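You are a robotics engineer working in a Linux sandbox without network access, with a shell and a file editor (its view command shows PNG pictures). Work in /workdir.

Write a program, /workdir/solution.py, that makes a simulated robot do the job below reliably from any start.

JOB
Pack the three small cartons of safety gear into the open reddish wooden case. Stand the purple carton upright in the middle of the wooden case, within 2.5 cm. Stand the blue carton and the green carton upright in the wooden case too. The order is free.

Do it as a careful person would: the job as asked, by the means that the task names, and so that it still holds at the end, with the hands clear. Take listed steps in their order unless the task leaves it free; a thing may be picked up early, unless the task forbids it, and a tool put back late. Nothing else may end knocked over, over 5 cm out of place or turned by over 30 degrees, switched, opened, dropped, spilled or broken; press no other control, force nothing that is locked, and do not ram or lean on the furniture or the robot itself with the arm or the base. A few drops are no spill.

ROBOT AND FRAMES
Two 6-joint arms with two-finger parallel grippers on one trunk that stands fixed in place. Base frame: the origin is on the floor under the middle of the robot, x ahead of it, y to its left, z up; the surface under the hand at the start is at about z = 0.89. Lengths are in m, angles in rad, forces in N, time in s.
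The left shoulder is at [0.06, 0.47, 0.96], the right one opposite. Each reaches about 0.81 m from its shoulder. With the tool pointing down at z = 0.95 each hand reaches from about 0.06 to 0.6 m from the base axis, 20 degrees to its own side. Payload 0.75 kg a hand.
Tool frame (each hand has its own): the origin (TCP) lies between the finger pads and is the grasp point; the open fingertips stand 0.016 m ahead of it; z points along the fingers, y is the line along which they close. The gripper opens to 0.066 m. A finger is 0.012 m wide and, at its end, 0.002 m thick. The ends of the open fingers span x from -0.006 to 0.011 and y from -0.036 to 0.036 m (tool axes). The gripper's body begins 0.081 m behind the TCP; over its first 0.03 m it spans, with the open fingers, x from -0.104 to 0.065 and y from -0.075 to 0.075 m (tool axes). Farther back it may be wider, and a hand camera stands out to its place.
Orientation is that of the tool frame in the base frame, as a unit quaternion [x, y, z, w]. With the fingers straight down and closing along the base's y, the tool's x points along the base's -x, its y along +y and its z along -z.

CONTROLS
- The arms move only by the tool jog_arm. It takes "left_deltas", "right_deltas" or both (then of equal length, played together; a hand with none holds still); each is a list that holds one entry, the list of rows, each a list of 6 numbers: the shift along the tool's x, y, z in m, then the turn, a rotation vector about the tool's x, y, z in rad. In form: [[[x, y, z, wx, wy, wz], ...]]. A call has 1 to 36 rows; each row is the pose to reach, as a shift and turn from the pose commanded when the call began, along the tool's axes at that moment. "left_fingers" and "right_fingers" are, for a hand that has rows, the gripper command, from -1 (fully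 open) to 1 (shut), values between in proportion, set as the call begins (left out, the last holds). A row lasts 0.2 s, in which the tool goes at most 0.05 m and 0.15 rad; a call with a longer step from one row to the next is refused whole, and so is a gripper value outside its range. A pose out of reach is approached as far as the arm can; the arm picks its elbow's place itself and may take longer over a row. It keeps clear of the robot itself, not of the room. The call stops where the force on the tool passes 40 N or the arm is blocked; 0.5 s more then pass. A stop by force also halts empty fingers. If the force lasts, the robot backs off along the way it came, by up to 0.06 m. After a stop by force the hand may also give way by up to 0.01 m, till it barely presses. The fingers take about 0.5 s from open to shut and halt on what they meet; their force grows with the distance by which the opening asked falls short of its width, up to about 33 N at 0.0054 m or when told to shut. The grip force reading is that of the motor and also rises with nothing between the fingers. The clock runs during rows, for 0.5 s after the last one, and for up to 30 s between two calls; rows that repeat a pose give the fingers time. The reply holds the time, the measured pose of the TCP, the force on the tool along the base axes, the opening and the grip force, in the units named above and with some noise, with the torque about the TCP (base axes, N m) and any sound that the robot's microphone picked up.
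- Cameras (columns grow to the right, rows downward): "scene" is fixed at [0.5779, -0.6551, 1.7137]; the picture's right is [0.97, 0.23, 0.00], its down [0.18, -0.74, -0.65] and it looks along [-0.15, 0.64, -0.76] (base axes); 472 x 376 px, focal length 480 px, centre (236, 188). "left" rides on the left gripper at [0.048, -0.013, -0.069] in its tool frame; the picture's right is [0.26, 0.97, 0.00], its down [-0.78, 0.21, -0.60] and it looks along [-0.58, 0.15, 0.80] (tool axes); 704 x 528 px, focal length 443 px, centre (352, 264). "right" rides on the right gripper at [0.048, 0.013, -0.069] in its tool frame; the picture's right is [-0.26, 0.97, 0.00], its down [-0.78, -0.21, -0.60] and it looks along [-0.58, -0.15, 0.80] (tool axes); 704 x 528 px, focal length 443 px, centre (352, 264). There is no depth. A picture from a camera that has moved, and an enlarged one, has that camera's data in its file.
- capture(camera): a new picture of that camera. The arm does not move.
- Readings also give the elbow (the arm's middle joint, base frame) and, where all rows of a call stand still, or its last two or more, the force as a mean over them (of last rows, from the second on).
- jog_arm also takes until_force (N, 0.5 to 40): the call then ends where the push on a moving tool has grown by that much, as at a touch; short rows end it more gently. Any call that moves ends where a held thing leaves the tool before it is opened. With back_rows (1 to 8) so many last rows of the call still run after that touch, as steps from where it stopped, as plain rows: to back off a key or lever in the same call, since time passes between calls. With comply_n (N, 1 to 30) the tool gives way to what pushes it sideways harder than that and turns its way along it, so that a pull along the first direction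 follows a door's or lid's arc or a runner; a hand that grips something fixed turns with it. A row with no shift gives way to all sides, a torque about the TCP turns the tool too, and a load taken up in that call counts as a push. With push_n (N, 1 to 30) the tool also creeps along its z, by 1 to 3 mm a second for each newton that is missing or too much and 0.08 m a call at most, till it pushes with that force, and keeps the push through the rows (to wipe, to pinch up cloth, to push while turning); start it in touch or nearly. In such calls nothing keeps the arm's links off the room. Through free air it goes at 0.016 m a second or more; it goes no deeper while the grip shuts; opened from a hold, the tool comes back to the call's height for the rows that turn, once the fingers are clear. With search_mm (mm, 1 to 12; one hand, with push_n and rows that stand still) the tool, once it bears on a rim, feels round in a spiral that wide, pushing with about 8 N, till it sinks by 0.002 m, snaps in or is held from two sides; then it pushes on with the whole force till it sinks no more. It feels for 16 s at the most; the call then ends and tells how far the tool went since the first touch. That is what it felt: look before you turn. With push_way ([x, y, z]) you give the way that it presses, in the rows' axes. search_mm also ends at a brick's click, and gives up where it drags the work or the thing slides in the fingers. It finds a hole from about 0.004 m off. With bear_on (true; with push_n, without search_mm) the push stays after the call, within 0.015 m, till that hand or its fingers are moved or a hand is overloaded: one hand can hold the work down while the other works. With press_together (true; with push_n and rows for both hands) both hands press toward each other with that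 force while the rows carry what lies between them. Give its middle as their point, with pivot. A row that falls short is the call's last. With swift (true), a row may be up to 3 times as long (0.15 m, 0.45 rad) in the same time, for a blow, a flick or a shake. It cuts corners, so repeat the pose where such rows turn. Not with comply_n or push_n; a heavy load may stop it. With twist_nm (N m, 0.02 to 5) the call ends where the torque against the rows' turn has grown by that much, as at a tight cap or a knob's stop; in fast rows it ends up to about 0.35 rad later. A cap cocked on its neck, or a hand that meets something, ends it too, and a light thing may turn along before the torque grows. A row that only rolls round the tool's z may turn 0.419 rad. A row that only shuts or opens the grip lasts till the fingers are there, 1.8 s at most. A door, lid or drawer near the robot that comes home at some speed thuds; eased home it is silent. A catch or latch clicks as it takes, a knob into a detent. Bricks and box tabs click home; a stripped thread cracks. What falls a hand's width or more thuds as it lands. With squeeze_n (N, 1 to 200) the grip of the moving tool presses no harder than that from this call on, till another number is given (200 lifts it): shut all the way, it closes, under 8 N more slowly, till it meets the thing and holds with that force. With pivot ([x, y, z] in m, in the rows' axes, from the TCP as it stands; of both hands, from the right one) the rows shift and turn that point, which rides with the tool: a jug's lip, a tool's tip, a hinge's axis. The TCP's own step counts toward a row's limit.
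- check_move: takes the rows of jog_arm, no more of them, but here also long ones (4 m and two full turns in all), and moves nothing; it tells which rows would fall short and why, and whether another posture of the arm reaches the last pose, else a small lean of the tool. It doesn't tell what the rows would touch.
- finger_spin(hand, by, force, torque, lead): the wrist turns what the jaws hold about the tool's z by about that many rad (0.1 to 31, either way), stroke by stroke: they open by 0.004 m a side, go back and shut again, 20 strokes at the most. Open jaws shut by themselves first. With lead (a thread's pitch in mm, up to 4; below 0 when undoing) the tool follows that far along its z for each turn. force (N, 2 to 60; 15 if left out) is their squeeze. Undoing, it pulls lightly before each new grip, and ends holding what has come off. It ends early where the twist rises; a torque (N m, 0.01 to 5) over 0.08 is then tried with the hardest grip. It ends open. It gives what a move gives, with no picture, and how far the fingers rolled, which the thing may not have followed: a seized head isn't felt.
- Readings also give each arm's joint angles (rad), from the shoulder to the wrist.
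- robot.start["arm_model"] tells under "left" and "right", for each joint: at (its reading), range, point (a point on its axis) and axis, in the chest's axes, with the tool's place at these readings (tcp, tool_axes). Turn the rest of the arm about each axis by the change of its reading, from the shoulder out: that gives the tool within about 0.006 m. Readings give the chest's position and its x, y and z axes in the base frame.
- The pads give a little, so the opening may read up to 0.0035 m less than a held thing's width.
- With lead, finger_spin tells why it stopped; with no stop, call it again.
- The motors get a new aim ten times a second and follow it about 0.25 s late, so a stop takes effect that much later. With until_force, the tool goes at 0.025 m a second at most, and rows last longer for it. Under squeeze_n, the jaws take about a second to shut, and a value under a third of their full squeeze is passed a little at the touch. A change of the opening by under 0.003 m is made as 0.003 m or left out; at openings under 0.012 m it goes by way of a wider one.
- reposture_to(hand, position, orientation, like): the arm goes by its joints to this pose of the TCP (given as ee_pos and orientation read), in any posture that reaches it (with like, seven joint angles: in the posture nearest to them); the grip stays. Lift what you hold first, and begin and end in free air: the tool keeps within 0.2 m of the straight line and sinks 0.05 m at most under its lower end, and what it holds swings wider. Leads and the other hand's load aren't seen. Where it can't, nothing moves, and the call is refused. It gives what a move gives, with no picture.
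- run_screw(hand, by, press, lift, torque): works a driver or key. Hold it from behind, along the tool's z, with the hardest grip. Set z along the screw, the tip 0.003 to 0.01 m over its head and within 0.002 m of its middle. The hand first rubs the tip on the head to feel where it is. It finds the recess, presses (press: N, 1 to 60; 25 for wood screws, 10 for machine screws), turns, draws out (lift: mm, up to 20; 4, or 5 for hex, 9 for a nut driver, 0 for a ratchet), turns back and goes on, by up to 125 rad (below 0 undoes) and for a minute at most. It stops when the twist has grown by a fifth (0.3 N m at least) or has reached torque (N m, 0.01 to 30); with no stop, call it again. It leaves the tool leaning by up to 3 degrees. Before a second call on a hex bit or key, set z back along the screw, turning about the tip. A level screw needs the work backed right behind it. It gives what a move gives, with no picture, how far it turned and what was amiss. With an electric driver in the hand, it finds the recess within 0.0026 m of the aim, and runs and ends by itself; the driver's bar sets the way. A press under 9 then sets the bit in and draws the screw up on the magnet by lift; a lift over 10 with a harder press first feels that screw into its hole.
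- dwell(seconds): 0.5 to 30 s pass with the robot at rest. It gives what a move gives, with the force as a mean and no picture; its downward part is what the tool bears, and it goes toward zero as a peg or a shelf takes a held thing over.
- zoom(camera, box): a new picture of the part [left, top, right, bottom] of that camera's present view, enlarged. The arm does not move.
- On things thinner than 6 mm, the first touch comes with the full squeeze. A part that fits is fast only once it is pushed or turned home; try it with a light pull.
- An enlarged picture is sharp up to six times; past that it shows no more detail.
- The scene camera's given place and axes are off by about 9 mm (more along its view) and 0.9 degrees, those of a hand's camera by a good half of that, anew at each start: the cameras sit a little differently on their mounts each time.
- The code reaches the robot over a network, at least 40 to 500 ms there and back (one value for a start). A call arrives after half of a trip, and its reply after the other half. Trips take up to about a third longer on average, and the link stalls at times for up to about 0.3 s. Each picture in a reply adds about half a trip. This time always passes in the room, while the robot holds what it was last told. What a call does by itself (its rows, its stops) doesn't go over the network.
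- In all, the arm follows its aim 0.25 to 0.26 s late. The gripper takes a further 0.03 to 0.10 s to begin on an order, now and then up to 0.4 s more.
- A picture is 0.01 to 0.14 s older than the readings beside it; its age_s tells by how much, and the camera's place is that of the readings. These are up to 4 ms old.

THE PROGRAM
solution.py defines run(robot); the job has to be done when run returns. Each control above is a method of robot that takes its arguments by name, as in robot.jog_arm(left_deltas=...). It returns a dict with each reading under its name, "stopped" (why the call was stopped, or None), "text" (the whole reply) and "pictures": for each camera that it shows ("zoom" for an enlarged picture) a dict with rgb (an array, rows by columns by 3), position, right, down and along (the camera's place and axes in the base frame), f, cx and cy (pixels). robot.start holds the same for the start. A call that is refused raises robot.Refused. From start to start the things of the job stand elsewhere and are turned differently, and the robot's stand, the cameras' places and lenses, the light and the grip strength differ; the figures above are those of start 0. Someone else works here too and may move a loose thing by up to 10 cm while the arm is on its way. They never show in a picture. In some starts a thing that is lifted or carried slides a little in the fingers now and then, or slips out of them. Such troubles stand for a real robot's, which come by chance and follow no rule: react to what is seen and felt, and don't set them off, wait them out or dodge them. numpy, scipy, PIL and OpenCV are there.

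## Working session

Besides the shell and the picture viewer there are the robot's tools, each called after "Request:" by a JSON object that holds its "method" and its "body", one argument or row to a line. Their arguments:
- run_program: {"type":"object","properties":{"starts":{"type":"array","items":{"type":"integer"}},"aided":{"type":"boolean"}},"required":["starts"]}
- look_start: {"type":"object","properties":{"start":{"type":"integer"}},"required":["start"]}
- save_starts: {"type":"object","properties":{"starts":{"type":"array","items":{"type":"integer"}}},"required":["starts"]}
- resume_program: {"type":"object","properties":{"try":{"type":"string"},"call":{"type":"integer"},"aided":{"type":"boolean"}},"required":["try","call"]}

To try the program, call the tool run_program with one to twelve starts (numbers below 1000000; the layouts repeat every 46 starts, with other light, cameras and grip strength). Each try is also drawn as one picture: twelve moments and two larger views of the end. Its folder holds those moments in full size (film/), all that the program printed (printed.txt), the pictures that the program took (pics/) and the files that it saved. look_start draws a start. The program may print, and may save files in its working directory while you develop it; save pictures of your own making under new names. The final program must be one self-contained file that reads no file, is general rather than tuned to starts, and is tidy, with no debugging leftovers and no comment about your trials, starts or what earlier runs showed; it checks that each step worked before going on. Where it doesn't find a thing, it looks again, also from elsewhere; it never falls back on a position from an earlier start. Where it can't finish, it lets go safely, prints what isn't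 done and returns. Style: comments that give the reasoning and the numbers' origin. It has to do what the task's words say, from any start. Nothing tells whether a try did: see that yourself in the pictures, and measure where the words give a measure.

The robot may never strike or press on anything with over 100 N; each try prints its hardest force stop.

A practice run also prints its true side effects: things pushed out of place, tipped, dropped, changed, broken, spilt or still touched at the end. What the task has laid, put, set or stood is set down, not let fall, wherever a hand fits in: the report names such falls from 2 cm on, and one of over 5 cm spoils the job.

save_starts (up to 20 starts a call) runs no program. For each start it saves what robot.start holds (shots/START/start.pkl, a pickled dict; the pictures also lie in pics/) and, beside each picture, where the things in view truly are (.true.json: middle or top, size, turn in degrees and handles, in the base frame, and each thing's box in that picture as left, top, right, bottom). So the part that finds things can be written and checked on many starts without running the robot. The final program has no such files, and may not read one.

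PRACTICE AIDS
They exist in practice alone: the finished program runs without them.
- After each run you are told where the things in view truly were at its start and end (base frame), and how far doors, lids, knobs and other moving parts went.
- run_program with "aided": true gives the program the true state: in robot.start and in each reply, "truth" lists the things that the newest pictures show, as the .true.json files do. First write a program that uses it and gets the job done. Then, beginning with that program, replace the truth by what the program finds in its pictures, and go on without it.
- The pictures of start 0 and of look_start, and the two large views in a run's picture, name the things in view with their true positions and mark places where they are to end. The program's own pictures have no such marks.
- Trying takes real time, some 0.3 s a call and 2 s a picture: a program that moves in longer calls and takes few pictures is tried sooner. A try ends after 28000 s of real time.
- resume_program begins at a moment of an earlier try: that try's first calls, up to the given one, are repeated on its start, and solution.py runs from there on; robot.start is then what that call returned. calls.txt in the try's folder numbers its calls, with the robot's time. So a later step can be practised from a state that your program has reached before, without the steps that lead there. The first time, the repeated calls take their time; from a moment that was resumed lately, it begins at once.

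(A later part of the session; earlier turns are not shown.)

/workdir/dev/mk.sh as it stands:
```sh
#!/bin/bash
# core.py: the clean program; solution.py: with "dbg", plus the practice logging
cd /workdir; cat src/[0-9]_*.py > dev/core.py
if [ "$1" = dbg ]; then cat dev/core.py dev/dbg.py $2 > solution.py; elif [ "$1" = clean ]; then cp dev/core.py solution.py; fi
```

```bash
cd /workdir && cat dev/holds.py; for r in runs/01[0126]_start*; do python dev/holds.py $r; done 2>&1 | cut -c1-200 | head -220
```

```text
import sys,re
for run in sys.argv[1:]:
    print(run);cur=[]
    for l in open(f'{run}/trace.txt'):
        m=re.search(r'look (\w+):.*?(\w)\*\[(-?\d+),(-?\d+),l(-?\d+)\]\??\((-?\d+),(-?\d+),(-?\d+);',l)
        if m: cur.append(f"{l.split()[0]}{m[1][0]}{m[2]} d{int(m[4])-int(m[8])}({m[8]}) l{m[5]}")
        elif 'STOPPED' in l: cur.append('STOP')
        elif 'fingers' in l and cur: print('   ',' | '.join(cur));cur=[]
runs/010_start10
    #21rp d20(-1) l50 | #22sP d21(2) l50 | #23lP d20(1) l50 | #26rP d20(2) l50 | #27sP d20(2) l50 | #28lP d19(2) l49 | #30rP d19(0) l50 | #31sP d19(0) l49 | #32lP d20(1) l50
    #56rg d33(-2) l40 | #57sG d32(-0) l41 | #58lG d32(0) l39 | #60rg d31(1) l39 | #61sG d32(1) l39 | #62lG d31(1) l39 | #66rG d30(-1) l40 | #67sG d30(-0) l40 | #68lG d31(1) l40
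    #94rb d26(-0) l50 | #95sb d26(-0) l50 | #96lB d26(1) l50 | #99rB d26(0) l50 | #100sB d26(-0) l50 | #101lB d26(0) l50 | #105rB d26(-1) l51 | #106sB d26(-1) l50 | #107lB d26(-0) l50
runs/010_start11
    #21rg d38(0) l30 | #22sG d39(-0) l30 | #23lG d39(-1) l32 | #25rG d38(3) l31 | #26sG d38(3) l31 | #27lG d37(2) l30 | #32rG d37(0) l31 | #33sG d38(0) l31 | #34lG d37(1) l31
    #57rp d38(-1) l40 | #58sP d37(3) l40 | #59lP d38(-1) l39 | #62rP d36(1) l39 | #63sP d36(1) l40 | #64lP d36(1) l40 | #70rP d35(1) l39 | #71sP d35(1) l39 | #72lP d36(1) l39
    #95rb d44(-0) l30 | #96sB d44(1) l30 | #97lB d45(0) l29 | #100rb d43(2) l29 | #101sB d43(1) l30 | #102lB d44(0) l31 | #106rb d44(0) l31 | #107sB d44(-1) l30 | #108lB d44(-1) l30
runs/010_start12
    #22lp d40(3) l15 | #23sP d40(7) l15 | #24rP d39(1) l15 | #27lP d40(1) l14 | #28sP d40(1) l14 | #29rP d40(0) l15 | #31lP d40(0) l15 | #32sP d40(1) l15 | #33rP d40(0) l15
    #61lG d27(0) l40 | #62sG d27(1) l40 | #63rG d27(0) l40 | #65lG d23(2) l42 | #66sG d24(1) l43 | #67rG d23(1) l43 | #70lG d22(2) l44 | #71sG d23(1) l44 | #72rG d23(1) l43 | #75lg d23(1) l43 | #76sG 
    #102lb d42(0) l0 | #103sB d42(-4) l-1 | #104rB d42(-1) l-0 | #108lB d42(1) l1 | #109sB d42(1) l1 | #110rB d41(-0) l0 | #112lb d42(-1) l0 | #113sb d42(-1) l0 | #114rB d42(-1) l0
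runs/010_start13
    #21rp d38(-1) l30 | #22sP d38(1) l29 | #23lP d38(-0) l30 | #25rP d34(2) l29 | #26sP d34(2) l29 | #27lP d33(0) l29 | #32rP d32(-0) l30 | #33sP d32(0) l30 | #34lP d32(-0) l30
    #56rg d41(3) l15 | #57sG d41(3) l18 | #58lG d41(2) l18 | #60rG d42(2) l22 | #61sG d41(2) l21 | #62lG d42(1) l20 | #66rG d43(1) l21 | #67sG d42(1) l21 | #68lG d43(0) l21
    #94lb d33(-0) l41 | #95sB d32(1) l41 | #96rB d33(-2) l40 | #98lB d29(1) l41 | #99sB d30(0) l41 | #100rB d31(1) l41 | #103lB d30(1) l41 | #104sB d30(1) l41 | #105rB d31(1) l41
runs/010_start14
    #23rP d40(2) l40 | #24sP d40(2) l41 | #25lP d40(2) l40 | #27rP d40(2) l40 | #28sP d42(1) l40 | #29lP d42(1) l40 | STOP | #32lP d41(2) l40 | #33rP d41(2) l40 | #34sP d41(2) l40 | #36rP d41(2) l40 |
    #206rg d30(0) l51 | #207sG d30(1) l51 | #208lG d30(1) l51 | #211rg d30(1) l51 | #212sG d29(1) l50 | #213lG d29(1) l50 | STOP | #216lG d28(3) l50 | #217rg d28(3) l50 | #218sG d27(3) l50 | STOP | #2
runs/010_start15
    #21rp d43(0) l16 | #22sP d42(2) l15 | #23lP d43(-0) l15 | #26rP d42(2) l17 | #27sP d42(3) l17 | #28lP d43(2) l16 | #31rP d42(2) l16 | #32sP d41(3) l16 | #33lP d42(1) l15
    #55rg d42(1) l15 | #56sG d42(3) l16 | #57lG d43(2) l16 | #60rg d43(2) l16 | #61sG d44(-1) l14 | #62lG d43(-1) l15 | #64rg d42(0) l15 | #65sG d42(1) l15 | #66lG d42(0) l15
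    #90rb d35(2) l60 | #91sB d36(-0) l60 | #92lb d36(-0) l60 | #95rb d38(-2) l60 | #96sB d38(1) l60 | #97lb d38(1) l60 | #99rB d38(0) l60 | #100sb d38(0) l60 | #101lb d38(0) l60
runs/010_start16
    #20lp d16(28) l40 | #21sP d18(2) l31 | #22rP d17(-3) l30 | #26lp d16(-2) l30 | #27sP d15(-2) l29 | #28rP d16(0) l30 | #31lP d16(0) l29 | #32sP d16(-0) l29 | #33rP d18(-1) l29
    #57lp d41(-0) l40 | #58sP d42(-1) l40 | #59rP d40(1) l40 | #61lP d40(-1) l40 | #62sP d40(-1) l40 | #63rP d40(-1) l40 | #65lP d39(-0) l42 | #66sP d39(-0) l41 | #67rP d39(-0) l41
    #93lb d41(0) l30 | #94sB d42(-0) l30 | #95rB d41(-0) l30 | #97lB d42(-1) l30 | #98sB d42(-1) l30 | #99rB d42(-1) l30 | #101lB d41(-1) l31 | #102sB d40(0) l31 | #103rB d40(0) l31
    #129rg d42(-1) l30 | #130sG d41(3) l29 | #131lG d42(2) l29 | #133rG d34(-1) l29 | #134sG d35(-1) l29 | #135lG d36(-1) l29 | #137rG d35(-0) l28 | #138sG d36(-1) l28 | #139lG d36(-0) l28
    #164lG d11(1) l30 | #165sG d12(0) l30 | #166rG d11(-1) l29 | #168lG d11(2) l31 | #169sG d12(1) l31 | #170rG d12(0) l30 | #173lG d11(-0) l30 | #174sG d11(-1) l30 | #175rG d11(-0) l31
runs/010_start17
    #21lp d43(-1) l30 | #22sP d43(0) l30 | #23rp d44(-1) l30 | #26lP d45(1) l30 | #27sP d45(-0) l30 | #28rp d45(-0) l30 | #30lP d44(3) l31 | #31sp d44(3) l31 | #32rp d44(3) l31
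    #57lg d44(-0) l40 | #58sG d44(0) l40 | #59rg d44(0) l40 | #62lG d41(2) l40 | #63sG d41(2) l40 | #64rg d41(2) l40 | #66lG d40(-0) l39 | #67sg d40(-0) l39 | #68rg d40(-0) l39
    #97lb d44(0) l30 | #98sB d44(1) l30 | #99rB d45(-0) l30 | #101lB d45(0) l30 | #102sB d44(0) l30 | #103rB d44(0) l30 | #105lB d43(1) l31 | #106sB d43(-0) l31 | #107rB d42(1) l31
runs/010_start6
    #20lp d2(31) l60 | #21sP d3(1) l46 | #22rP d3(-2) l47 | #26lp d3(-2) l47 | #27sP d3(-1) l46 | #28rP d3(-0) l47 | #31lp d2(1) l47 | #32sP d2(0) l47 | #33rP d2(0) l47
    #56lp d41(-0) l60 | #57sP d42(-1) l60 | #58rp d41(-1) l60 | #60lP d41(0) l60 | #61sP d40(1) l60 | #62rp d40(1) l60 | STOP | #65lP d40(1) l60 | #66rp d40(1) l60 | #67sp d40(1) l60 | #70lP d39(1) l6
    #101lB d33(1) l61 | #102sb d34(0) l61 | #103rb d34(0) l61 | #106lB d29(-1) l59 | #107sB d28(-0) l59 | #108rb d28(-0) l59 | #112lB d29(-2) l60 | #113sB d27(-0) l60 | #114rb d27(-0) l60
runs/010_start7
    #20lp d43(0) l50 | #21sP d43(6) l49 | #22rp d44(5) l49 | #24lP d42(0) l50 | #25sp d41(1) l50 | #26rp d41(1) l50 | #29lP d41(0) l50 | #30sP d40(2) l50 | #31rp d41(1) l50
    #55rg d34(-1) l40 | #56sG d34(-1) l38 | #57lg d34(-1) l38 | #59rG d28(0) l38 | #60sG d28(0) l38 | #61lG d27(0) l38 | #63rG d25(1) l38 | #64sg d25(1) l38 | #65lG d25(2) l38
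    #90lb d1(4) l41 | #91sb d1(4) l41 | #92rB d2(0) l42 | #94lB d1(-1) l42 | #95sB d1(-1) l42 | #96rB d3(-1) l42 | #100lB d2(-1) l43 | #101sb d2(-1) l43 | #102rB d1(-0) l43
runs/010_start8
    #21rB d25(0) l61 | #22sB d25(0) l60 | #23lB d25(-1) l60 | #25rB d26(1) l61 | #26sB d26(1) l60 | #27lB d25(0) l60 | STOP | #32lB d24(1) l60 | #33rB d24(1) l60 | #34sB d25(0) l60 | #37rB d23(1) l61 
    #87rP d33(1) l60 | #88sP d34(-0) l60 | #89lp d34(-0) l60 | #91rP d33(2) l61 | #92sP d34(1) l61 | #93lp d34(1) l61 | STOP | #96lp d33(2) l61 | #97rP d34(1) l61 | #98sP d34(1) l61 | #101rP d33(2) l6
    #142rG d22(0) l41 | #143sG d23(0) l42 | #144lG d23(0) l41 | #146rG d19(2) l40 | #147sG d20(2) l40 | #148lG d20(0) l40 | STOP | #153lG d22(-2) l40 | #154rg d22(-2) l40 | #155sg d22(-2) l40 | #158rG
runs/010_start9
    #20rP d45(0) l51 | #21sP d45(-0) l51 | #22lp d46(-1) l51 | #24rP d40(1) l47 | #25sP d40(1) l47 | #26lp d40(1) l47 | #28rP d41(0) l46 | #29sP d42(-1) l46 | #30lp d42(-1) l46 | STOP | #34lp d41(-0) 
    STOP
    STOP | STOP
    #168rb d38(0) l40 | #169sB d37(-1) l40 | #170lB d38(-1) l41 | STOP | #172lB d43(-5) l41 | #173rb d43(-5) l41 | #174sB d42(-4) l41 | STOP | #177lB d37(1) l41 | #178rB d39(-0) l40 | #179sB d39(-0) l
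    #238rg d18(2) l30 | #239sG d18(-3) l31 | #240lG d18(-2) l30 | #242rG d19(-0) l30 | #243sG d19(-1) l29 | #244lG d18(-2) l29 | STOP | #247lG d17(-1) l29 | #248rG d17(-1) l29 | #249sG d18(-2) l29 | #
runs/011_start14
    #23rP d38(1) l40 | #24sP d37(2) l40 | #25lP d38(1) l40 | #27rP d38(1) l40 | #28sP d38(2) l39 | #29lP d37(3) l39 | #33rP d37(1) l40 | #34sP d37(2) l40 | #35lP d37(2) l39
    #59rg d32(0) l60 | #60sG d33(1) l60 | #61lg d33(1) l60 | #64rg d32(2) l60 | #65sG d32(2) l59 | #66lg d33(1) l59 | #71rg d31(3) l59 | #72sG d32(1) l59 | #73lg d32(1) l59
    #102lB d42(2) l50 | #103sB d42(1) l50 | #104rB d42(1) l50 | #106lB d42(1) l51 | #107sb d42(1) l51 | #108rB d42(1) l51 | #111lB d42(2) l50 | #112sb d42(2) l50 | #113rB d41(3) l50
    #139rB d37(-1) l39 | #140sB d36(-0) l39 | #141lB d36(-0) l39 | #144rB d37(0) l39 | #145sB d37(1) l39 | #146lB d37(1) l39 | #150rb d38(0) l39 | #151sB d36(2) l39 | #152lB d37(2) l38
runs/011_start18
    #25rP d39(0) l40 | #26sP d39(0) l40 | #27lP d39(1) l40 | #29rP d41(1) l40 | #30sP d40(1) l39 | #31lP d40(1) l39 | #33rP d39(-0) l40 | #34sP d39(-0) l40 | #35lP d39(1) l40
    #60rg d43(-1) l30 | #61sG d42(1) l30 | #62lG d42(1) l29 | #64rg d36(7) l29 | #65sG d37(-1) l27 | #66lG d36(3) l28 | #68rg d36(3) l28 | #69sG d36(-0) l28 | #70lG d37(0) l28
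    #100lB d33(1) l76 | #101sB d35(-0) l76 | #102rB d35(-0) l77 | #104lB d34(1) l76 | #105sB d34(0) l76 | #106rB d34(0) l76 | #108lB d34(0) l76 | #109sB d34(0) l76 | #110rB d34(0) l76
    #137rB d36(0) l50 | #138sB d37(-1) l50 | #139lB d36(0) l50 | #142rB d36(1) l50 | #143sB d37(0) l50 | #144lB d35(1) l50 | #148rB d36(1) l51 | #149sB d36(0) l51 | #150lB d36(0) l50
runs/011_start19
    #22lb d14(19) l40 | #23sB d15(2) l42 | #24rB d18(-0) l49 | #28lB d14(1) l52 | #29sb d14(1) l52 | #30rB d15(1) l52 | #34lB d15(0) l52 | #35sb d15(0) l52 | #36rB d15(1) l52
    #66lp d21(-2) l75 | #67sP d20(3) l75 | #68rP d21(0) l75 | #70lP d17(1) l76 | #71sP d17(2) l76 | #72rP d17(1) l76 | #74lP d17(1) l76 | #75sP d16(3) l77 | #76rP d16(2) l77
    #104rG d42(-1) l39 | #105sg d42(-1) l39 | #106lG d44(-1) l39 | #108rg d43(0) l39 | #109sG d43(4) l38 | #110lG d41(2) l37 | #113rg d40(3) l37 | #114sG d40(3) l38 | #115lG d40(3) l38
    #145lG d34(1) l49 | #146sg d35(0) l49 | #147rG d35(0) l49 | #149lG d35(0) l50 | #150sg d34(1) l50 | #151rG d35(0) l50 | #154lG d33(0) l49 | #155sG d33(1) l49 | #156rG d33(1) l50
runs/011_start20
    #23rp d42(-0) l60 | #24sp d42(-0) l60 | #25lP d43(-1) l61 | #27rP d42(2) l61 | #28sP d43(0) l61 | #30rP d41(2) l60 | #31sP d42(1) l60 | #32lP d42(1) l60 | #34rP d41(0) l60 | #35sP d40(1) l60 | #36
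    #63rB d44(-0) l39 | #64sB d46(-2) l39 | #65lB d46(-2) l39 | #67rB d44(1) l39 | #68sB d45(1) l39 | #69lB d43(2) l39 | #72rB d38(3) l40 | #73sB d35(5) l40 | #74lB d35(5) l40
    #103rG d14(1) l39 | #104sG d14(1) l40 | #105lG d15(-1) l40 | #107rG d12(-0) l40 | #108sG d12(0) l40 | #109lG d14(-0) l40 | #112rG d13(-1) l40 | #113sG d12(0) l40 | #114lG d12(1) l41
runs/011_start21
    #23rP d42(-2) l59 | #24sP d44(-1) l61 | #25lP d44(-0) l60 | #27rP d42(0) l60 | #28sP d42(1) l60 | #29lP d42(1) l60 | #32rP d41(-1) l60 | #33sP d40(1) l60 | #34lP d43(1) l60
    #61rB d22(1) l75 | #62sB d23(-1) l74 | #63lB d22(-0) l74 | #65rB d20(1) l74 | #66sB d21(1) l74 | #67lB d21(1) l74 | #69rB d19(-1) l74 | #70sB d17(1) l74 | #71lB d18(3) l74
    #96rg d25(-0) l40 | #97sG d27(4) l39 | #98lG d26(1) l38 | #100rG d25(-0) l39 | #101sG d26(2) l39 | #102lG d25(1) l39 | #107rG d23(-1) l39 | #108sG d23(1) l39 | #109lG d24(2) l40
runs/011_start23
runs/011_start24
    #25rg d30(-1) l30 | #26sG d31(0) l30 | #27lG d30(-1) l29 | #29rG d26(2) l30 | #30sG d26(2) l30 | #31lG d27(2) l30 | #34rG d26(1) l30 | #35sG d27(1) l30 | #36lG d26(2) l30
    #61rp d34(-2) l40 | #62sP d35(0) l40 | #63lP d34(-1) l39 | #65rP d31(1) l39 | #66sP d31(1) l39 | #67lP d32(1) l39 | #70rP d31(-1) l39 | #71sP d30(1) l39 | #72lP d31(2) l39
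    #100lB d37(-0) l30 | #101sB d38(-0) l30 | #102rB d38(-2) l30 | #105lb d35(1) l30 | #106sB d34(2) l29 | #107rB d35(0) l30 | #112lb d36(-1) l30 | #113sB d36(-1) l31 | #114rB d35(0) l30
    #140rB d22(1) l59 | #141sB d23(0) l59 | #142lB d23(-0) l59 | #144rB d22(2) l60 | #145sB d21(2) l60 | #146lB d21(2) l60 | #149rb d21(2) l60 | #150sB d21(-1) l59 | #151lB d20(0) l59
runs/011_start25
    #23lp d46(-1) l30 | #24sP d46(0) l30 | #25rP d45(-0) l30 | #28lP d45(-1) l30 | #29sP d44(1) l30 | #30rP d44(1) l30 | #33lp d44(1) l30 | #34sP d44(2) l30 | #35rP d45(2) l30
    #60lb d40(1) l15 | #61sB d41(1) l15 | #62rB d41(4) l16 | #64lB d41(-0) l15 | #65sB d41(-0) l15 | #66rB d40(1) l15 | #69lB d40(-1) l15 | #70sB d41(0) l15 | #71rB d40(1) l15
    #99rG d42(-2) l59 | #100sG d42(-1) l60 | #101lG d43(-2) l59 | #103rG d41(-1) l59 | #104sG d42(-1) l59 | #105lg d42(-1) l59 | #108rg d41(0) l59 | #109sG d40(-1) l60 | #110lG d41(-1) l59
    #139lG d21(1) l15 | #140sG d23(-1) l15 | #141rg d23(-1) l15 | #143lG d21(-1) l14 | #144sG d21(0) l15 | #145rG d21(0) l15 | #149lg d21(0) l15 | #150sG d20(-0) l15 | #151rG d20(-0) l15
runs/011_start27
    #26rP d18(-0) l51 | #27sP d19(0) l51 | #28lP d18(0) l51 | #30rP d16(2) l50 | #31sP d15(3) l50 | #32lP d15(3) l50 | #35rP d16(1) l50 | #36sP d16(2) l50 | #37lP d17(1) l50
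    #62rg d32(-1) l40 | #63sG d32(2) l40 | #64lG d31(1) l39 | #66rG d30(2) l40 | #67sG d30(2) l40 | #68lG d30(1) l40 | #74rG d30(-0) l40 | #75sG d30(1) l40 | #76lG d30(1) l41
    #106lB d43(1) l29 | #107sB d43(1) l30 | #108rB d44(1) l30 | #111lB d42(1) l31 | #112sB d43(0) l31 | #113rB d45(-1) l30 | #116lB d43(2) l31 | #117sB d43(-0) l30 | #118rB d43(-0) l30
runs/011_start6
    #23lp d42(-0) l60 | #24sP d42(-1) l59 | #25rp d42(-1) l59 | #27lP d41(-0) l60 | #28sP d41(0) l60 | #29rP d41(0) l60 | #32lP d37(1) l63 | #33sp d37(1) l63 | #34rp d37(1) l63
    #59lB d22(0) l60 | #60sb d22(0) l60 | #61rB d23(-0) l60 | #64lB d20(-1) l60 | #65sB d19(-0) l60 | #66rB d21(1) l60 | #69lB d23(2) l61 | #70sB d22(2) l61 | #71rB d21(1) l61
    #101rg d21(-0) l75 | #102sG d20(2) l71 | #103lG d21(2) l72 | STOP
runs/011_start8
    #24rP d17(1) l61 | #25sP d16(2) l61 | #26lP d16(1) l60 | #28rP d16(2) l61 | #29sP d16(2) l61 | #30lP d17(0) l61 | #34rP d15(1) l61 | #35sP d14(2) l61 | #36lP d15(1) l61
    #62rG d32(1) l51 | #63sG d33(1) l51 | #64lG d32(-0) l50 | #66rg d32(0) l50 | #67sg d32(0) l50 | #68lG d32(0) l50 | #72rG d32(-2) l50 | #73sG d30(-0) l50 | #74lG d30(1) l50
    #98lB d22(3) l76 | #99sB d23(1) l75 | #100rB d25(-0) l75 | #102lB d23(1) l75 | #103sB d23(1) l75 | #104rB d22(0) l75 | #108lB d22(-0) l75 | #109sB d22(1) l75 | #110rB d21(1) l75
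runs/011_start9
    #22rP d44(0) l49 | #23sP d45(-1) l49 | #24lp d45(-1) l49 | #26rP d45(1) l49 | #27sP d45(0) l50 | #28lp d45(0) l50 | #32rP d43(-2) l49 | #33sP d42(-0) l49 | #34lp d42(-0) l49
    #60rg d44(-2) l40 | #61sG d44(-4) l42 | #62lg d44(-4) l42 | #64rG d43(-0) l42 | #65sG d43(-1) l41 | #66lg d43(-1) l41 | #68rG d41(-2) l40 | #69sG d40(-1) l41 | #70lG d40(0) l42
    #97rB d-10(-0) l57 | #98sB d-9(-1) l57 | #99lB d-8(-1) l57 | #102rB d-11(-0) l57 | #103sB d-12(1) l57 | #104lB d-11(2) l57 | #108rB d-9(7) l57 | #109sB d-9(7) l57 | #110lB d-10(6) l57
    #137rb d19(-5) l50 | #138sB d20(-1) l49 | #139lB d20(-1) l50 | #141rb d10(9) l50 | #142sB d11(-3) l53 | #143lB d12(-2) l53 | #146rb d11(-1) l53 | #147sB d11(-2) l53 | #148lB d12(-2) l53
runs/012_start2
    #24lP d41(-2) l60 | #25sP d41(-2) l59 | #26rp d41(-2) l59 | #28lP d40(1) l60 | #29sP d41(0) l59 | #30rp d41(0) l59 | #32lP d33(1) l63 | #33sP d33(1) l64 | #34rp d35(1) l63
    #64rG d24(2) l31 | #65sG d25(1) l31 | #66lG d24(-0) l30 | #68rG d24(1) l30 | #69sG d23(2) l30 | #70lG d23(1) l30 | #75rG d24(-2) l31 | #76sG d23(-1) l31 | #77lG d24(-1) l31
    STOP
runs/012_start23
    #26lB d25(2) l75 | #27sB d26(1) l75 | #28rB d25(1) l75 | #30lB d24(1) l74 | #31sB d25(1) l74 | #32rB d25(1) l74 | #35lB d24(1) l75 | #36sB d23(1) l75 | #37rB d24(2) l75
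< truncated lines 117-120 >
... #23lP d42(1) l49 | #24sP d43(-0) l50 | #25rP d44(-1) l49 | #27lP d41(1) l50 | #28sP d40(2) l50 | #29rP d41(1) l50 | #32lP d41(0) l50 | #33sp d41(0) l50 | #34rP d41(-0) l50
    #60lb d30(-1) l50 | #61sB d31(-1) l51 | #62rB d30(-0) l50 | #64lB d26(0) l50 | #65sB d26(1) l50 | #66rB d27(2) l50 | #68lB d28(-0) l51 | #69sB d28(1) l51 | #70rB d28(1) l51
    #101rG d36(-2) l31 | #102sg d36(-2) l31 | #103lG d36(-1) l31 | #106rG d34(1) l32 | #107sG d35(2) l32 | #108lG d35(-0) l31 | #110rG d34(2) l30 | #111sG d34(1) l31 | #112lG d33(2) l31
    #138lG d33(-0) l29 | #139sG d35(-1) l30 | #140rG d34(-1) l29 | #143lG d33(0) l30 | #144sG d33(0) l30 | #145rG d33(1) l30 | #147lG d35(-2) l29 | #148sG d35(0) l30 | #149rG d35(0) l30
runs/012_start29
    #23lp d45(-1) l60 | #24sP d46(-1) l61 | #25rP d46(1) l60 | #27lP d43(1) l59 | #28sP d43(1) l59 | #29rP d43(1) l59 | #31lP d44(0) l59 | #32sP d44(0) l59 | #33rP d44(1) l59
    #57lB d37(-1) l50 | #58sB d36(-0) l50 | #59rB d38(-2) l50 | #62lB d34(1) l50 | #63sB d34(1) l50 | #64rB d35(1) l50 | #67lB d34(0) l51 | #68sB d35(0) l51 | #69rB d34(1) l51
    #96rg d33(3) l40 | #97sG d34(1) l42 | #98lG d35(-1) l43 | #101rG d33(1) l43 | #102sG d32(1) l43 | #103lG d34(0) l43 | #106rg d33(1) l43 | #107sG d33(-1) l44 | #108lG d34(-0) l44
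runs/012_start30
    #24rg d19(1) l50 | #25sG d20(-1) l52 | #26lG d20(-1) l52 | #28rG d18(2) l52 | #29sG d19(2) l52 | #30lG d18(1) l52 | #32rG d14(3) l54 | #33sG d13(4) l54 | #34lG d13(3) l54
    #64rp d26(1) l50 | #65sp d26(1) l50 | #66lP d26(-0) l52 | #68rP d21(2) l54 | #69sP d21(2) l54 | #70lP d21(3) l54 | #73rP d22(0) l55 | #74sP d21(1) l55 | #75lP d23(1) l55
    #103lb d37(6) l30 | #104sB d38(-1) l30 | #105rB d38(-1) l28 | #107lB d34(0) l28 | #108sB d35(-1) l28 | #109rB d36(0) l28 | #111lB d34(-1) l29 | #112sB d33(-0) l29 | #113rB d35(1) l29
runs/012_start31
    #23rp d43(-1) l50 | #24sP d43(2) l50 | #25lP d44(2) l50 | #28rP d42(1) l50 | #29sP d41(2) l50 | #30lP d42(2) l50 | #32rP d42(1) l49 | #33sP d41(3) l49 | #34lP d41(3) l49
    #60rb d32(1) l49 | #61sB d32(1) l49 | #62lB d33(0) l49 | #65rB d32(2) l49 | #66sB d32(3) l49 | #67lB d31(2) l49 | #69rB d31(-0) l49 | #70sB d32(1) l49 | #71lB d32(1) l49
    #100rg d40(1) l30 | #101sG d40(1) l29 | #102lG d41(1) l29 | #104rG d40(0) l30 | #105sG d40(1) l30 | #106lG d40(1) l30 | #108rG d42(-1) l31 | #109sg d41(0) l31 | #110lG d41(-0) l30
runs/012_start32
    #24lb d32(-1) l41 | #25sB d31(-1) l40 | #26rB d31(-0) l41 | #28lB d28(1) l40 | #29sB d28(2) l40 | #30rB d31(1) l40 | #33lB d31(-1) l41 | #34sB d30(1) l40 | #35rB d31(1) l40
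    #63rP d40(-1) l48 | #64sP d39(-0) l48 | #65lp d40(-1) l48 | #67rP d40(3) l49 | #68sP d40(2) l49 | #69lP d40(2) l49 | #71rP d40(0) l49 | #72sp d40(0) l49 | #73lP d39(0) l49
    #99rg d35(0) l40 | #100sg d35(0) l40 | #101lG d35(0) l40 | #104rG d35(1) l40 | #105sG d35(1) l40 | #106lG d34(1) l40 | #109rG d35(-0) l40 | #110sG d34(2) l41 | #111lG d34(1) l40
runs/012_start33
    #23rP d42(2) l52 | #24sP d41(2) l52 | #25lP d42(2) l51 | #27rP d40(3) l50 | #28sp d41(2) l50 | #29lP d41(2) l50 | #31rP d43(0) l52 | #32sP d42(1) l52 | #33lP d42(1) l52
    #59rB d36(-2) l51 | #60sB d35(-2) l51 | #61lB d35(-1) l51 | #63rB d33(1) l51 | #64sB d33(1) l51 | #65lB d33(1) l51 | #67rB d34(-1) l51 | #68sB d34(-0) l51 | #69lB d34(0) l50
    #94rG d37(-2) l29 | #95sg d37(-2) l29 | #96lG d38(-2) l30 | #98rg d36(0) l30 | #99sG d36(3) l30 | #100lG d35(1) l29 | #102rG d36(-1) l30 | #103sg d36(-1) l30 | #104lG d36(0) l30
runs/012_start34
    #24rp d33(7) l15 | #25sP d34(8) l15 | #26lP d33(7) l15 | #28rP d35(2) l15 | #29sP d34(3) l15 | #30lP d34(3) l15 | #33rP d33(1) l14 | #34sP d33(2) l15 | #35lP d33(2) l15
    #58rg d35(-1) l15 | #59sG d35(9) l16 | #60lG d36(10) l16 | #63rg d35(11) l16 | #64sG d34(4) l15 | #65lG d34(1) l15 | #71rg d34(1) l15 | #72sG d34(5) l16 | #73lG d33(2) l14
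    #100lb d45(-0) l29 | #101sB d46(0) l29 | #102rB d46(-1) l29 | #104lB d44(0) l29 | #105sB d44(1) l30 | #106rB d43(2) l30 | #108lB d44(1) l30 | #109sB d43(2) l30 | #110rB d44(1) l30
runs/012_start35
    #23lP d39(0) l60 | #24sP d39(0) l60 | #25rP d40(-1) l60 | #27lP d38(-1) l60 | #28sP d37(-1) l60 | #29rP d38(-0) l60 | #31lP d38(-0) l60 | #32sP d38(-0) l60 | #33rP d38(0) l60
    #60lb d36(-0) l40 | #61sB d37(0) l39 | #62rB d37(0) l39 | #64lB d36(-0) l39 | #65sB d37(-1) l39 | #66rB d37(0) l39 | #68lB d36(-1) l39 | #69sB d35(-1) l39 | #70rB d36(0) l40
    #100rG d30(0) l59 | #101sG d30(-0) l60 | #102lG d31(-1) l59 | #104rG d28(2) l60 | #105sG d28(1) l59 | #106lG d28(2) l59 | #109rG d29(-2) l59 | #110sG d27(-0) l59 | #111lG d28(1) l59
runs/012_start36
    #23lB d28(1) l74 | #24sB d28(2) l76 | #25rB d28(2) l76 | #27lB d27(1) l77 | #28sB d27(1) l77 | #29rB d28(2) l77 | #35lB d26(2) l76 | #36sB d26(2) l76 | #37rB d27(3) l76
    #65lB d26(0) l76 | #66sB d25(1) l77 | #67rB d27(0) l77 | #69lB d25(1) l76 | #70sB d25(1) l77 | #71rB d25(2) l77 | #73lB d26(1) l76 | #74sB d26(1) l76 | #75rB d25(2) l76
    #104lB d31(-1) l75 | #105sB d30(-0) l75 | #106rB d31(1) l76 | #108lB d30(0) l76 | #109sB d29(1) l76 | #110rB d30(2) l75 | #112lB d32(0) l75 | #113sB d32(0) l75 | #114rB d30(2) l75
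    #139lB d29(-1) l75 | #140sB d31(-2) l76 | #141rB d32(-1) l76 | #142lB d32(1) l76 | #143sB d32(1) l76 | #144rB d32(-0) l76 | #147lB d29(-0) l75 | #148sB d29(-0) l75 | #149rB d29(2) l75
    #175lB d26(-1) l75 | #176sB d27(-1) l76 | #177rB d27(0) l77 | #179lB d23(-0) l77 | #180sB d22(1) l77 | #181rB d24(2) l76 | #186lB d23(1) l77 | #187sB d23(1) l77 | #188rB d24(2) l76
    #216rp d43(-0) l60 | #217sP d44(-2) l60 | #218lP d44(0) l60 | #220rP d44(0) l60 | #221sp d44(0) l60 | #222lP d44(0) l60 | #225rP d44(-1) l61 | #226sp d44(-1) l61 | #227lP d44(-0) l60
    #256rg d37(-1) l50 | #257sG d37(-2) l50 | #258lG d36(-1) l50 | #260rG d35(1) l50 | #261sG d35(1) l50 | #262lG d35(1) l50 | #266rG d34(-2) l50 | #267sG d34(-0) l50 | #268lG d34(1) l50
runs/012_start41
    #22rp d41(-0) l60 | #23sp d42(-1) l60 | #24lP d42(0) l60 | #26rP d41(2) l60 | #27sP d42(1) l60 | #28lP d42(-0) l60 | #32rP d39(2) l61 | #33sp d40(2) l61 | #34lP d39(3) l60
    #60lB d44(-0) l40 | #61sB d44(0) l40 | #62rB d43(1) l40 | #64lB d43(1) l40 | #65sB d43(1) l40 | #66rB d43(1) l40 | #68lB d42(-1) l40 | #69sB d41(0) l40 | #70rB d42(1) l40
    #95rG d35(-0) l50 | #96sG d36(-0) l50 | #97lG d36(-1) l50 | #99rG d35(1) l49 | #100sG d37(0) l49 | #101lG d35(-0) l49 | #104rG d36(-2) l49 | #105sG d36(-1) l49 | #106lG d35(0) l49
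runs/016_start22
    #22rp d37(-1) l60 | #23sp d37(-1) l60 | #24lp d37(-1) l60 | #26rP d37(0) l61 | #27sP d37(1) l62 | #29rp d37(1) l62 | #30sP d35(1) l60 | #31lp d35(1) l60 | #33rP d37(2) l59 | #34sP d37(2) l59 | #35
    #61lB d42(-0) l30 | #62sB d44(-1) l30 | #63rB d44(-1) l30 | #65lB d41(1) l29 | #66sB d42(1) l29 | #67rB d42(1) l29 | #69lb d43(0) l29 | #70sB d42(-1) l30 | #71rB d42(-1) l30
    #98rg d35(-1) l50 | #99sg d35(-1) l50 | #100lg d35(-1) l50 | #102rG d34(2) l54 | #103sg d34(2) l54 | #105rG d35(2) l50 | #106sG d35(2) l50 | #107lg d35(2) l50 | #109lg d35(2) l50 | #110rG d36(1) l
runs/016_start37
    #23rp d41(-1) l60 | #24sp d41(-1) l60 | #25lp d41(-1) l60 | #27rP d40(1) l61 | #28sp d40(1) l61 | #30rP d42(2) l60 | #31sP d41(2) l60 | #32lp d41(2) l60 | #35rP d42(0) l60 | #36sP d42(0) l60 | #37
    #63rG d34(0) l41 | #64sG d33(1) l42 | #65lG d33(-1) l40 | #67rG d31(0) l40 | #68sG d31(0) l40 | #69lG d31(1) l40 | #72rG d31(-1) l41 | #73sG d32(-1) l41 | #74lG d32(-0) l41
    #101rB d28(-1) l59 | #102sB d27(-0) l60 | #103lB d29(-0) l60 | #105rB d30(1) l60 | #106sb d29(2) l60 | #107lB d28(1) l60 | #109rB d28(-0) l60 | #110sb d28(-0) l60 | #111lB d29(0) l59
runs/016_start38
    #23rg d43(0) l30 | #24sG d43(5) l29 | #25lG d43(1) l28 | #28rG d40(5) l30 | #29sG d41(4) l30 | #30lg d41(4) l30 | #33rG d38(5) l30 | #34sG d39(4) l30 | #35lg d39(4) l30
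    #60rp d45(-1) l30 | #61sP d46(0) l30 | #62lP d45(-2) l30 | #64rP d43(4) l30 | #65sP d43(3) l30 | #66lP d42(2) l29 | #68rP d42(3) l30 | #69sP d44(1) l30 | #70lP d43(1) l30
    #97lb d43(0) l40 | #98sB d42(-0) l40 | #99rB d42(-0) l40 | #101lB d41(2) l40 | #102sB d41(2) l40 | #103rB d41(1) l40 | #105lB d41(0) l40 | #106sB d40(1) l40 | #107rB d41(1) l39
runs/016_start39
    #23lb d27(-1) l40 | #24sB d29(1) l40 | #25rB d28(1) l40 | #27lB d28(1) l40 | #28sB d29(1) l40 | #29rB d29(1) l40 | #31lB d27(-0) l39 | #32sB d27(-0) l40 | #33rB d26(1) l40
    #59lp d42(-1) l60 | #60sP d42(1) l59 | #61rP d42(1) l58 | #64lP d41(-0) l59 | #65sP d42(0) l59 | #66rP d42(0) l59 | #69lP d42(-0) l59 | #70sP d41(1) l59 | #71rP d41(1) l59
    #98rG d29(1) l51 | #99sG d29(0) l51 | #100lG d30(0) l51 | #102rG d28(1) l49 | #103sG d28(1) l49 | #104lG d29(1) l49 | #108rG d29(-1) l48 | #109sG d29(-1) l49 | #110lG d30(0) l49
runs/016_start40
    #22lp d43(-2) l60 | #23sP d43(1) l61 | #24rp d43(1) l61 | #27lP d41(-1) l60 | #28sP d40(-0) l60 | #29rp d40(-0) l60 | #32lP d39(-0) l61 | #33sP d39(0) l61 | #34rp d39(0) l61
    #62rg d1(40) l0 | #63sG d0(3) l7 | #64lG d0(-0) l6 | #67rG d0(-1) l7 | #68sG d1(-1) l7 | #69lG d0(-0) l7 | #72rG d-4(1) l7 | #73sG d-6(2) l7 | #74lG d-7(1) l8
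    #98rG d44(-2) l15 | #99sG d44(-1) l15 | #100lG d44(-1) l15 | #102rG d42(2) l16 | #103sG d43(1) l15 | #104lG d42(1) l15 | #108rG d42(1) l17 | #109sG d42(1) l17 | #110lG d42(1) l16
    #138lG d36(-0) l50 | #139sG d37(-1) l50 | #140rg d37(-1) l50 | #143lG d32(0) l52 | #144sG d32(0) l54 | #145rG d32(1) l54 | #148lG d34(1) l53 | #149sG d34(1) l54 | #150rG d34(1) l54 | #152lg d33(2)
    #182lb d2(31) l40 | #183sB d2(2) l32 | #184rB d2(-0) l31 | #187lb d-1(3) l31 | #188sB d-1(7) l31 | #189rb d-1(7) l31 | #191lb d-2(8) l31 | #192sB d-1(7) l30 | #193rb d-1(7) l30
    #217lb d-11(45) l40 | #218sB d-10(2) l31 | #219rB d-10(0) l30 | #222lb d-11(1) l30 | #223sB d-11(2) l31 | #224rB d-11(1) l30 | #226lb d-11(1) l30 | #227sB d-12(7) l30 | #228rB d-12(2) l30
    #255lb d33(0) l41 | #256sB d34(1) l40 | #257rB d33(1) l41 | #259lB d30(1) l40 | #260sB d30(0) l39 | #261rB d31(0) l39 | #263lB d30(-1) l39 | #264sB d30(-1) l39 | #265rB d31(0) l39
runs/016_start42
    #24lp d42(1) l40 | #25sP d43(1) l40 | #26rp d43(1) l40 | #29lP d43(-0) l40 | #30sp d43(-0) l40 | #31rP d42(1) l40 | #33lP d43(-0) l40 | #34sp d43(-0) l40 | #35rP d42(1) l40
    #63rG d41(0) l30 | #64sG d41(-0) l30 | #65lG d41(0) l30 | #67rG d40(2) l31 | #68sG d37(3) l30 | #69lG d38(3) l30 | #71rG d40(1) l30 | #72sG d40(2) l30 | #73lG d40(2) l30
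    #100lG d44(-1) l30 | #101sG d44(0) l30 | #102rG d44(0) l30 | #104lG d45(-0) l30 | #105sg d45(-0) l30 | #106rG d45(-0) l30 | #108lG d45(0) l30 | #109sg d45(0) l30 | #110rG d45(0) l29
    #137lb d41(0) l30 | #138sB d43(0) l31 | #139rB d42(0) l31 | #141lB d41(-0) l31 | #142sB d41(-0) l31 | #143rB d41(-0) l31 | #145lB d41(-1) l30 | #146sB d41(-1) l30 | #147rB d40(1) l30
runs/016_start43
    #25lP d40(0) l74 | #26sp d40(0) l74 | #27rP d40(1) l75 | #29lP d41(2) l75 | #30sp d41(2) l75 | #31rP d41(2) l75 | #33lP d41(-1) l76 | #34sp d40(-0) l76 | #35rP d41(0) l76
    #66rP d26(-0) l51 | #67sP d27(-1) l51 | #68lP d28(-1) l52 | #71rP d20(-1) l57 | #72sP d19(-1) l58 | #73lP d20(-1) l58 | #76rP d21(0) l58 | #77sP d21(-1) l58 | #78lP d21(-2) l58 | #80rP d18(-1) l58
    #107rg d34(1) l50 | #108sG d34(2) l49 | #109lg d35(1) l49 | #111rG d36(1) l49 | #112sG d36(-0) l49 | #113lg d36(0) l49 | #117rG d37(-2) l49 | #118sG d36(-1) l49 | #119lG d36(0) l49
    #144rB d36(-1) l41 | #145sB d36(-1) l41 | #146lB d36(-1) l40 | #149rb d39(-4) l40 | #150sB d39(3) l39 | #151lB d37(-1) l39 | #154rb d37(-1) l39 | #155sB d37(2) l40 | #156lB d36(-0) l39
runs/016_start44
    #22lp d5(39) l30 | #23sP d6(1) l29 | #24rP d5(2) l28 | #26lp d3(4) l28 | #27sP d5(1) l28 | #28rp d5(1) l28 | #31lP d3(-1) l28 | #32sP d2(1) l29 | #33rP d3(0) l29
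    #58lp d-5(49) l30 | #59sP d-5(3) l25 | #60rp d-5(3) l25 | #63lp d-5(3) l25 | #64sP d-5(2) l25 | #65rP d-6(-1) l24 | #68lP d-13(-1) l23 | #69sP d-13(0) l24 | #70rP d-13(0) l23
    #95lp d43(-0) l30 | #96sP d44(1) l30 | #97rP d44(-0) l30 | #99lP d43(-1) l29 | #100sP d44(-1) l30 | #101rP d44(-1) l30 | #103lP d41(-1) l30 | #104sP d41(0) l30 | #105rP d41(0) l30
    #133lB d40(1) l15 | #134sB d39(1) l14 | #135rB d41(0) l15 | #137lB d39(-1) l14 | #138sB d40(-1) l15 | #139rB d39(-0) l15 | #142lB d39(-2) l17 | #143sB d39(-1) l17 | #144rB d39(-1) l17
    #173lG d38(1) l40 | #174sG d39(-0) l40 | #175rg d39(-0) l40 | #178lG d40(-1) l40 | #179sG d40(-1) l39 | #180rG d39(1) l40 | #183lG d39(-2) l39 | #184sg d39(-2) l39 | #185rG d38(-1) l40
runs/016_start45
    #22rP d31(-2) l27 | #23sP d32(0) l29 | #24lP d31(0) l29 | #26rP d29(3) l29 | #27sP d30(2) l30 | #28lP d30(1) l29 | #30rP d29(1) l30 | #31sP d29(1) l30 | #32lP d29(1) l30
    #57rG d29(-0) l49 | #58sG d29(-0) l49 | #59lG d29(-0) l49 | #61rG d29(2) l49 | #62sG d30(2) l49 | #63lG d28(1) l49 | #65rG d28(1) l48 | #66sG d28(1) l49 | #67lG d27(2) l49
    #94lB d36(2) l41 | #95sB d36(2) l40 | #96rb d37(1) l40 | #98lB d33(1) l40 | #99sB d34(-0) l40 | #100rb d34(-0) l40 | #102lB d34(-0) l40 | #103sB d34(-0) l40 | #104rb d33(1) l40
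runs/016_start48
    #23lP d40(-1) l74 | #24sP d41(-2) l74 | #25rP d41(-0) l75 | #28lP d40(0) l75 | #29sP d39(-0) l75 | #30rP d40(-0) l75 | #32lP d41(-1) l74 | #33sP d40(-0) l74 | #34rP d40(0) l74
    #62rP d34(2) l51 | #63sP d35(1) l51 | #64lp d35(1) l51 | #66rP d37(3) l51 | #67sP d37(3) l51 | #68lp d37(3) l51 | #70rp d38(2) l51 | #71sP d37(0) l51 | #72lp d37(0) l51
    #97rG d29(2) l42 | #98sG d29(3) l43 | #99lg d29(3) l43 | #101rG d29(3) l41 | #102sg d29(3) l41 | #103lg d29(3) l41 | #105rG d29(1) l41 | #106sg d29(1) l41 | #107lg d29(1) l41
    #136lB d32(0) l40 | #137sB d32(0) l40 | #138rB d31(-0) l40 | #140lB d28(2) l40 | #141sB d28(2) l40 | #142rB d29(1) l40 | #144lB d31(-1) l40 | #145sB d30(-1) l40 | #146rB d30(-0) l40
runs/016_start69
    #23rp d34(4) l30 | #24sP d34(0) l29 | #25lP d34(-1) l29 | #27rP d33(3) l28 | #28sP d33(3) l28 | #29lP d32(2) l28 | #31rP d34(1) l28 | #32sP d34(1) l28 | #33lP d33(1) l28
    #59lB d-4(2) l17 | #60sB d-4(2) l17 | #61rB d-4(0) l16 | #64lB d-5(2) l17 | #65sB d-5(2) l17 | #66rB d-5(1) l16 | #68lB d-4(0) l17 | #69sB d-4(0) l16 | #70rB d-4(0) l16
    STOP
    #116rg d45(-1) l30 | #117sG d44(-0) l30 | #118lG d45(1) l30 | #120rG d45(0) l30 | #121sG d45(0) l30 | #122lG d44(1) l30 | #124rG d43(1) l30 | #125sG d41(3) l30 | #126lG d41(3) l30
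runs/016_start82
    #23rp d35(0) l60 | #24sP d36(1) l61 | #25lP d37(0) l60 | #27rP d32(1) l60 | #28sP d33(0) l60 | #29lP d35(1) l60 | #32rP d35(1) l60 | #33sP d35(1) l60 | #34lP d36(1) l60
    #60rB d25(-0) l76 | #61sB d26(-0) l76 | #62lB d27(-1) l76 | #65rB d24(1) l75 | #66sB d24(1) l75 | #67lB d24(2) l75 | #69rB d23(1) l75 | #70sB d24(1) l75 | #71lB d25(1) l75
    #97rg d31(-1) l50 | #98sG d32(1) l50 | #99lG d32(1) l50 | #101rG d23(1) l47 | #102sG d23(1) l47 | #103lG d23(2) l47 | #105rG d23(1) l47 | #106sG d24(1) l47 | #107lG d24(1) l47 | #109rG d22(-0) l47
```

```bash
cd /workdir && grep -h "fingers 0 " runs/016*/trace.txt | awk '{print $NF}' | sort -n | uniq -c | tr '\n' ' '; echo; echo "SQUEEZE = 23" > dev/x.py; bash dev/mk.sh dbg dev/x.py; tail -3 solution.py
```

```text
      1 12.6       1 12.9       1 13.3       1 13.4       1 13.5       1 13.6       1 13.8       4 14.0       2 14.1       4 14.2       2 14.3       2 14.5       5 14.6       3 14.7       3 14.8       1 14.9       2 15.1       3 15.2       1 15.3       1 15.4       2 15.5       2 15.6       1 15.7       1 16.0 
            for p in r.get('pictures', {}).values(): p['rgb'] = np.asarray(p['rgb'], np.uint8)
        pickle.dump([(k, a, dict(r)) for k, a, r in LOG], open('log.pkl', 'wb'))
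SQUEEZE = 23
```

Request:
{"method": "run_program", "body": {
  "starts": [69,40,44],
  "aided": true
}}

```text
start 69: the program ran to its end; ended at 205 s after 159 calls; force stops 0; side effects: none; picture: runs/023_start69/film.png
truly, at the start (base frame, m): box of mask filters middle [0.291, 0.131, 0.94], turned 90.0 degrees; cherry box top [0.612, 0.145, 0.9], turned 23.0 degrees; box of nitrile gloves middle [0.413, -0.08, 0.94], turned -156.0 degrees; box of lens wipes middle [0.32, 0.303, 0.94], turned -59.0 degrees; cherry box middle [0.612, 0.145, 0.925], turned 23.0 degrees
truly, at the end (base frame, m): box of mask filters middle [0.612, 0.146, 0.95], turned 144.0 degrees; box of nitrile gloves middle [0.622, 0.225, 0.95], turned -52.0 degrees; box of lens wipes middle [0.544, 0.2, 0.95], turned 24.0 degrees
#159 All cartons are packed.

start 40: the program ran to its end; ended at 211 s after 177 calls; force stops 0; side effects: none; picture: runs/023_start40/film.png
truly, at the start (base frame, m): box of mask filters middle [0.426, -0.155, 0.94], turned 90.0 degrees; cherry box top [0.722, -0.19, 0.9], turned 80.0 degrees; box of nitrile gloves middle [0.38, -0.327, 0.94], turned 116.0 degrees; box of lens wipes middle [0.426, 0.123, 0.94], turned -20.0 degrees; cherry box middle [0.722, -0.19, 0.925], turned 80.0 degrees
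truly, at the end (base frame, m): box of mask filters middle [0.721, -0.188, 0.95], turned 21.0 degrees; cherry box top [0.722, -0.19, 0.9], turned 80.0 degrees; box of nitrile gloves middle [0.632, -0.224, 0.95], turned -175.0 degrees; box of lens wipes middle [0.661, -0.139, 0.95], turned -176.0 degrees; sanding blank middle [0.64, 0.453, 0.905], turned 70.0 degrees
#30 Trying anew: the way to the purple carton's spot is not as planned
#177 All cartons are packed.

start 44: the program ran to its end; ended at 235 s after 158 calls; force stops 0; side effects: none; picture: runs/023_start44/film.png
truly, at the start (base frame, m): box of mask filters middle [0.313, -0.226, 0.94], turned 90.0 degrees; cherry box top [0.671, -0.321, 0.9], turned -88.0 degrees; box of nitrile gloves middle [0.457, -0.359, 0.94], turned 71.0 degrees; box of lens wipes middle [0.414, -0.043, 0.94], turned -5.0 degrees; hex bolt middle [0.397, 0.448, 0.898], turned 40.0 degrees; cedar offcut middle [0.298, 0.65, 0.899], turned 87.0 degrees; sanding blank middle [0.622, 0.32, 0.905], turned 70.0 degrees; hex nut middle [0.718, 0.356, 0.899], turned 1.0 degrees; cherry box middle [0.671, -0.321, 0.925], turned -88.0 degrees; hex nut middle [0.751, 0.359, 0.899], turned -1.0 degrees; screw tray middle [0.762, 0.38, 0.905], turned 4.0 degrees
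truly, at the end (base frame, m): box of mask filters middle [0.671, -0.315, 0.95], turned 17.0 degrees; cherry box top [0.671, -0.321, 0.9], turned -88.0 degrees; box of nitrile gloves middle [0.588, -0.282, 0.95], turned 17.0 degrees; box of lens wipes middle [0.594, -0.367, 0.95], turned 93.0 degrees; hex bolt middle [0.397, 0.448, 0.898], turned 40.0 degrees; sanding blank middle [0.622, 0.32, 0.905], turned 70.0 degrees
truly, parts that move: tailstock crank turns from 0 (shut) to 1440 (open) degrees: 0 at the start, 0 to 0 on the way, 0 at the end
#59 The blue carton has slid by 0.037 m; it is set down to be taken anew.
#158 All cartons are packed.
```

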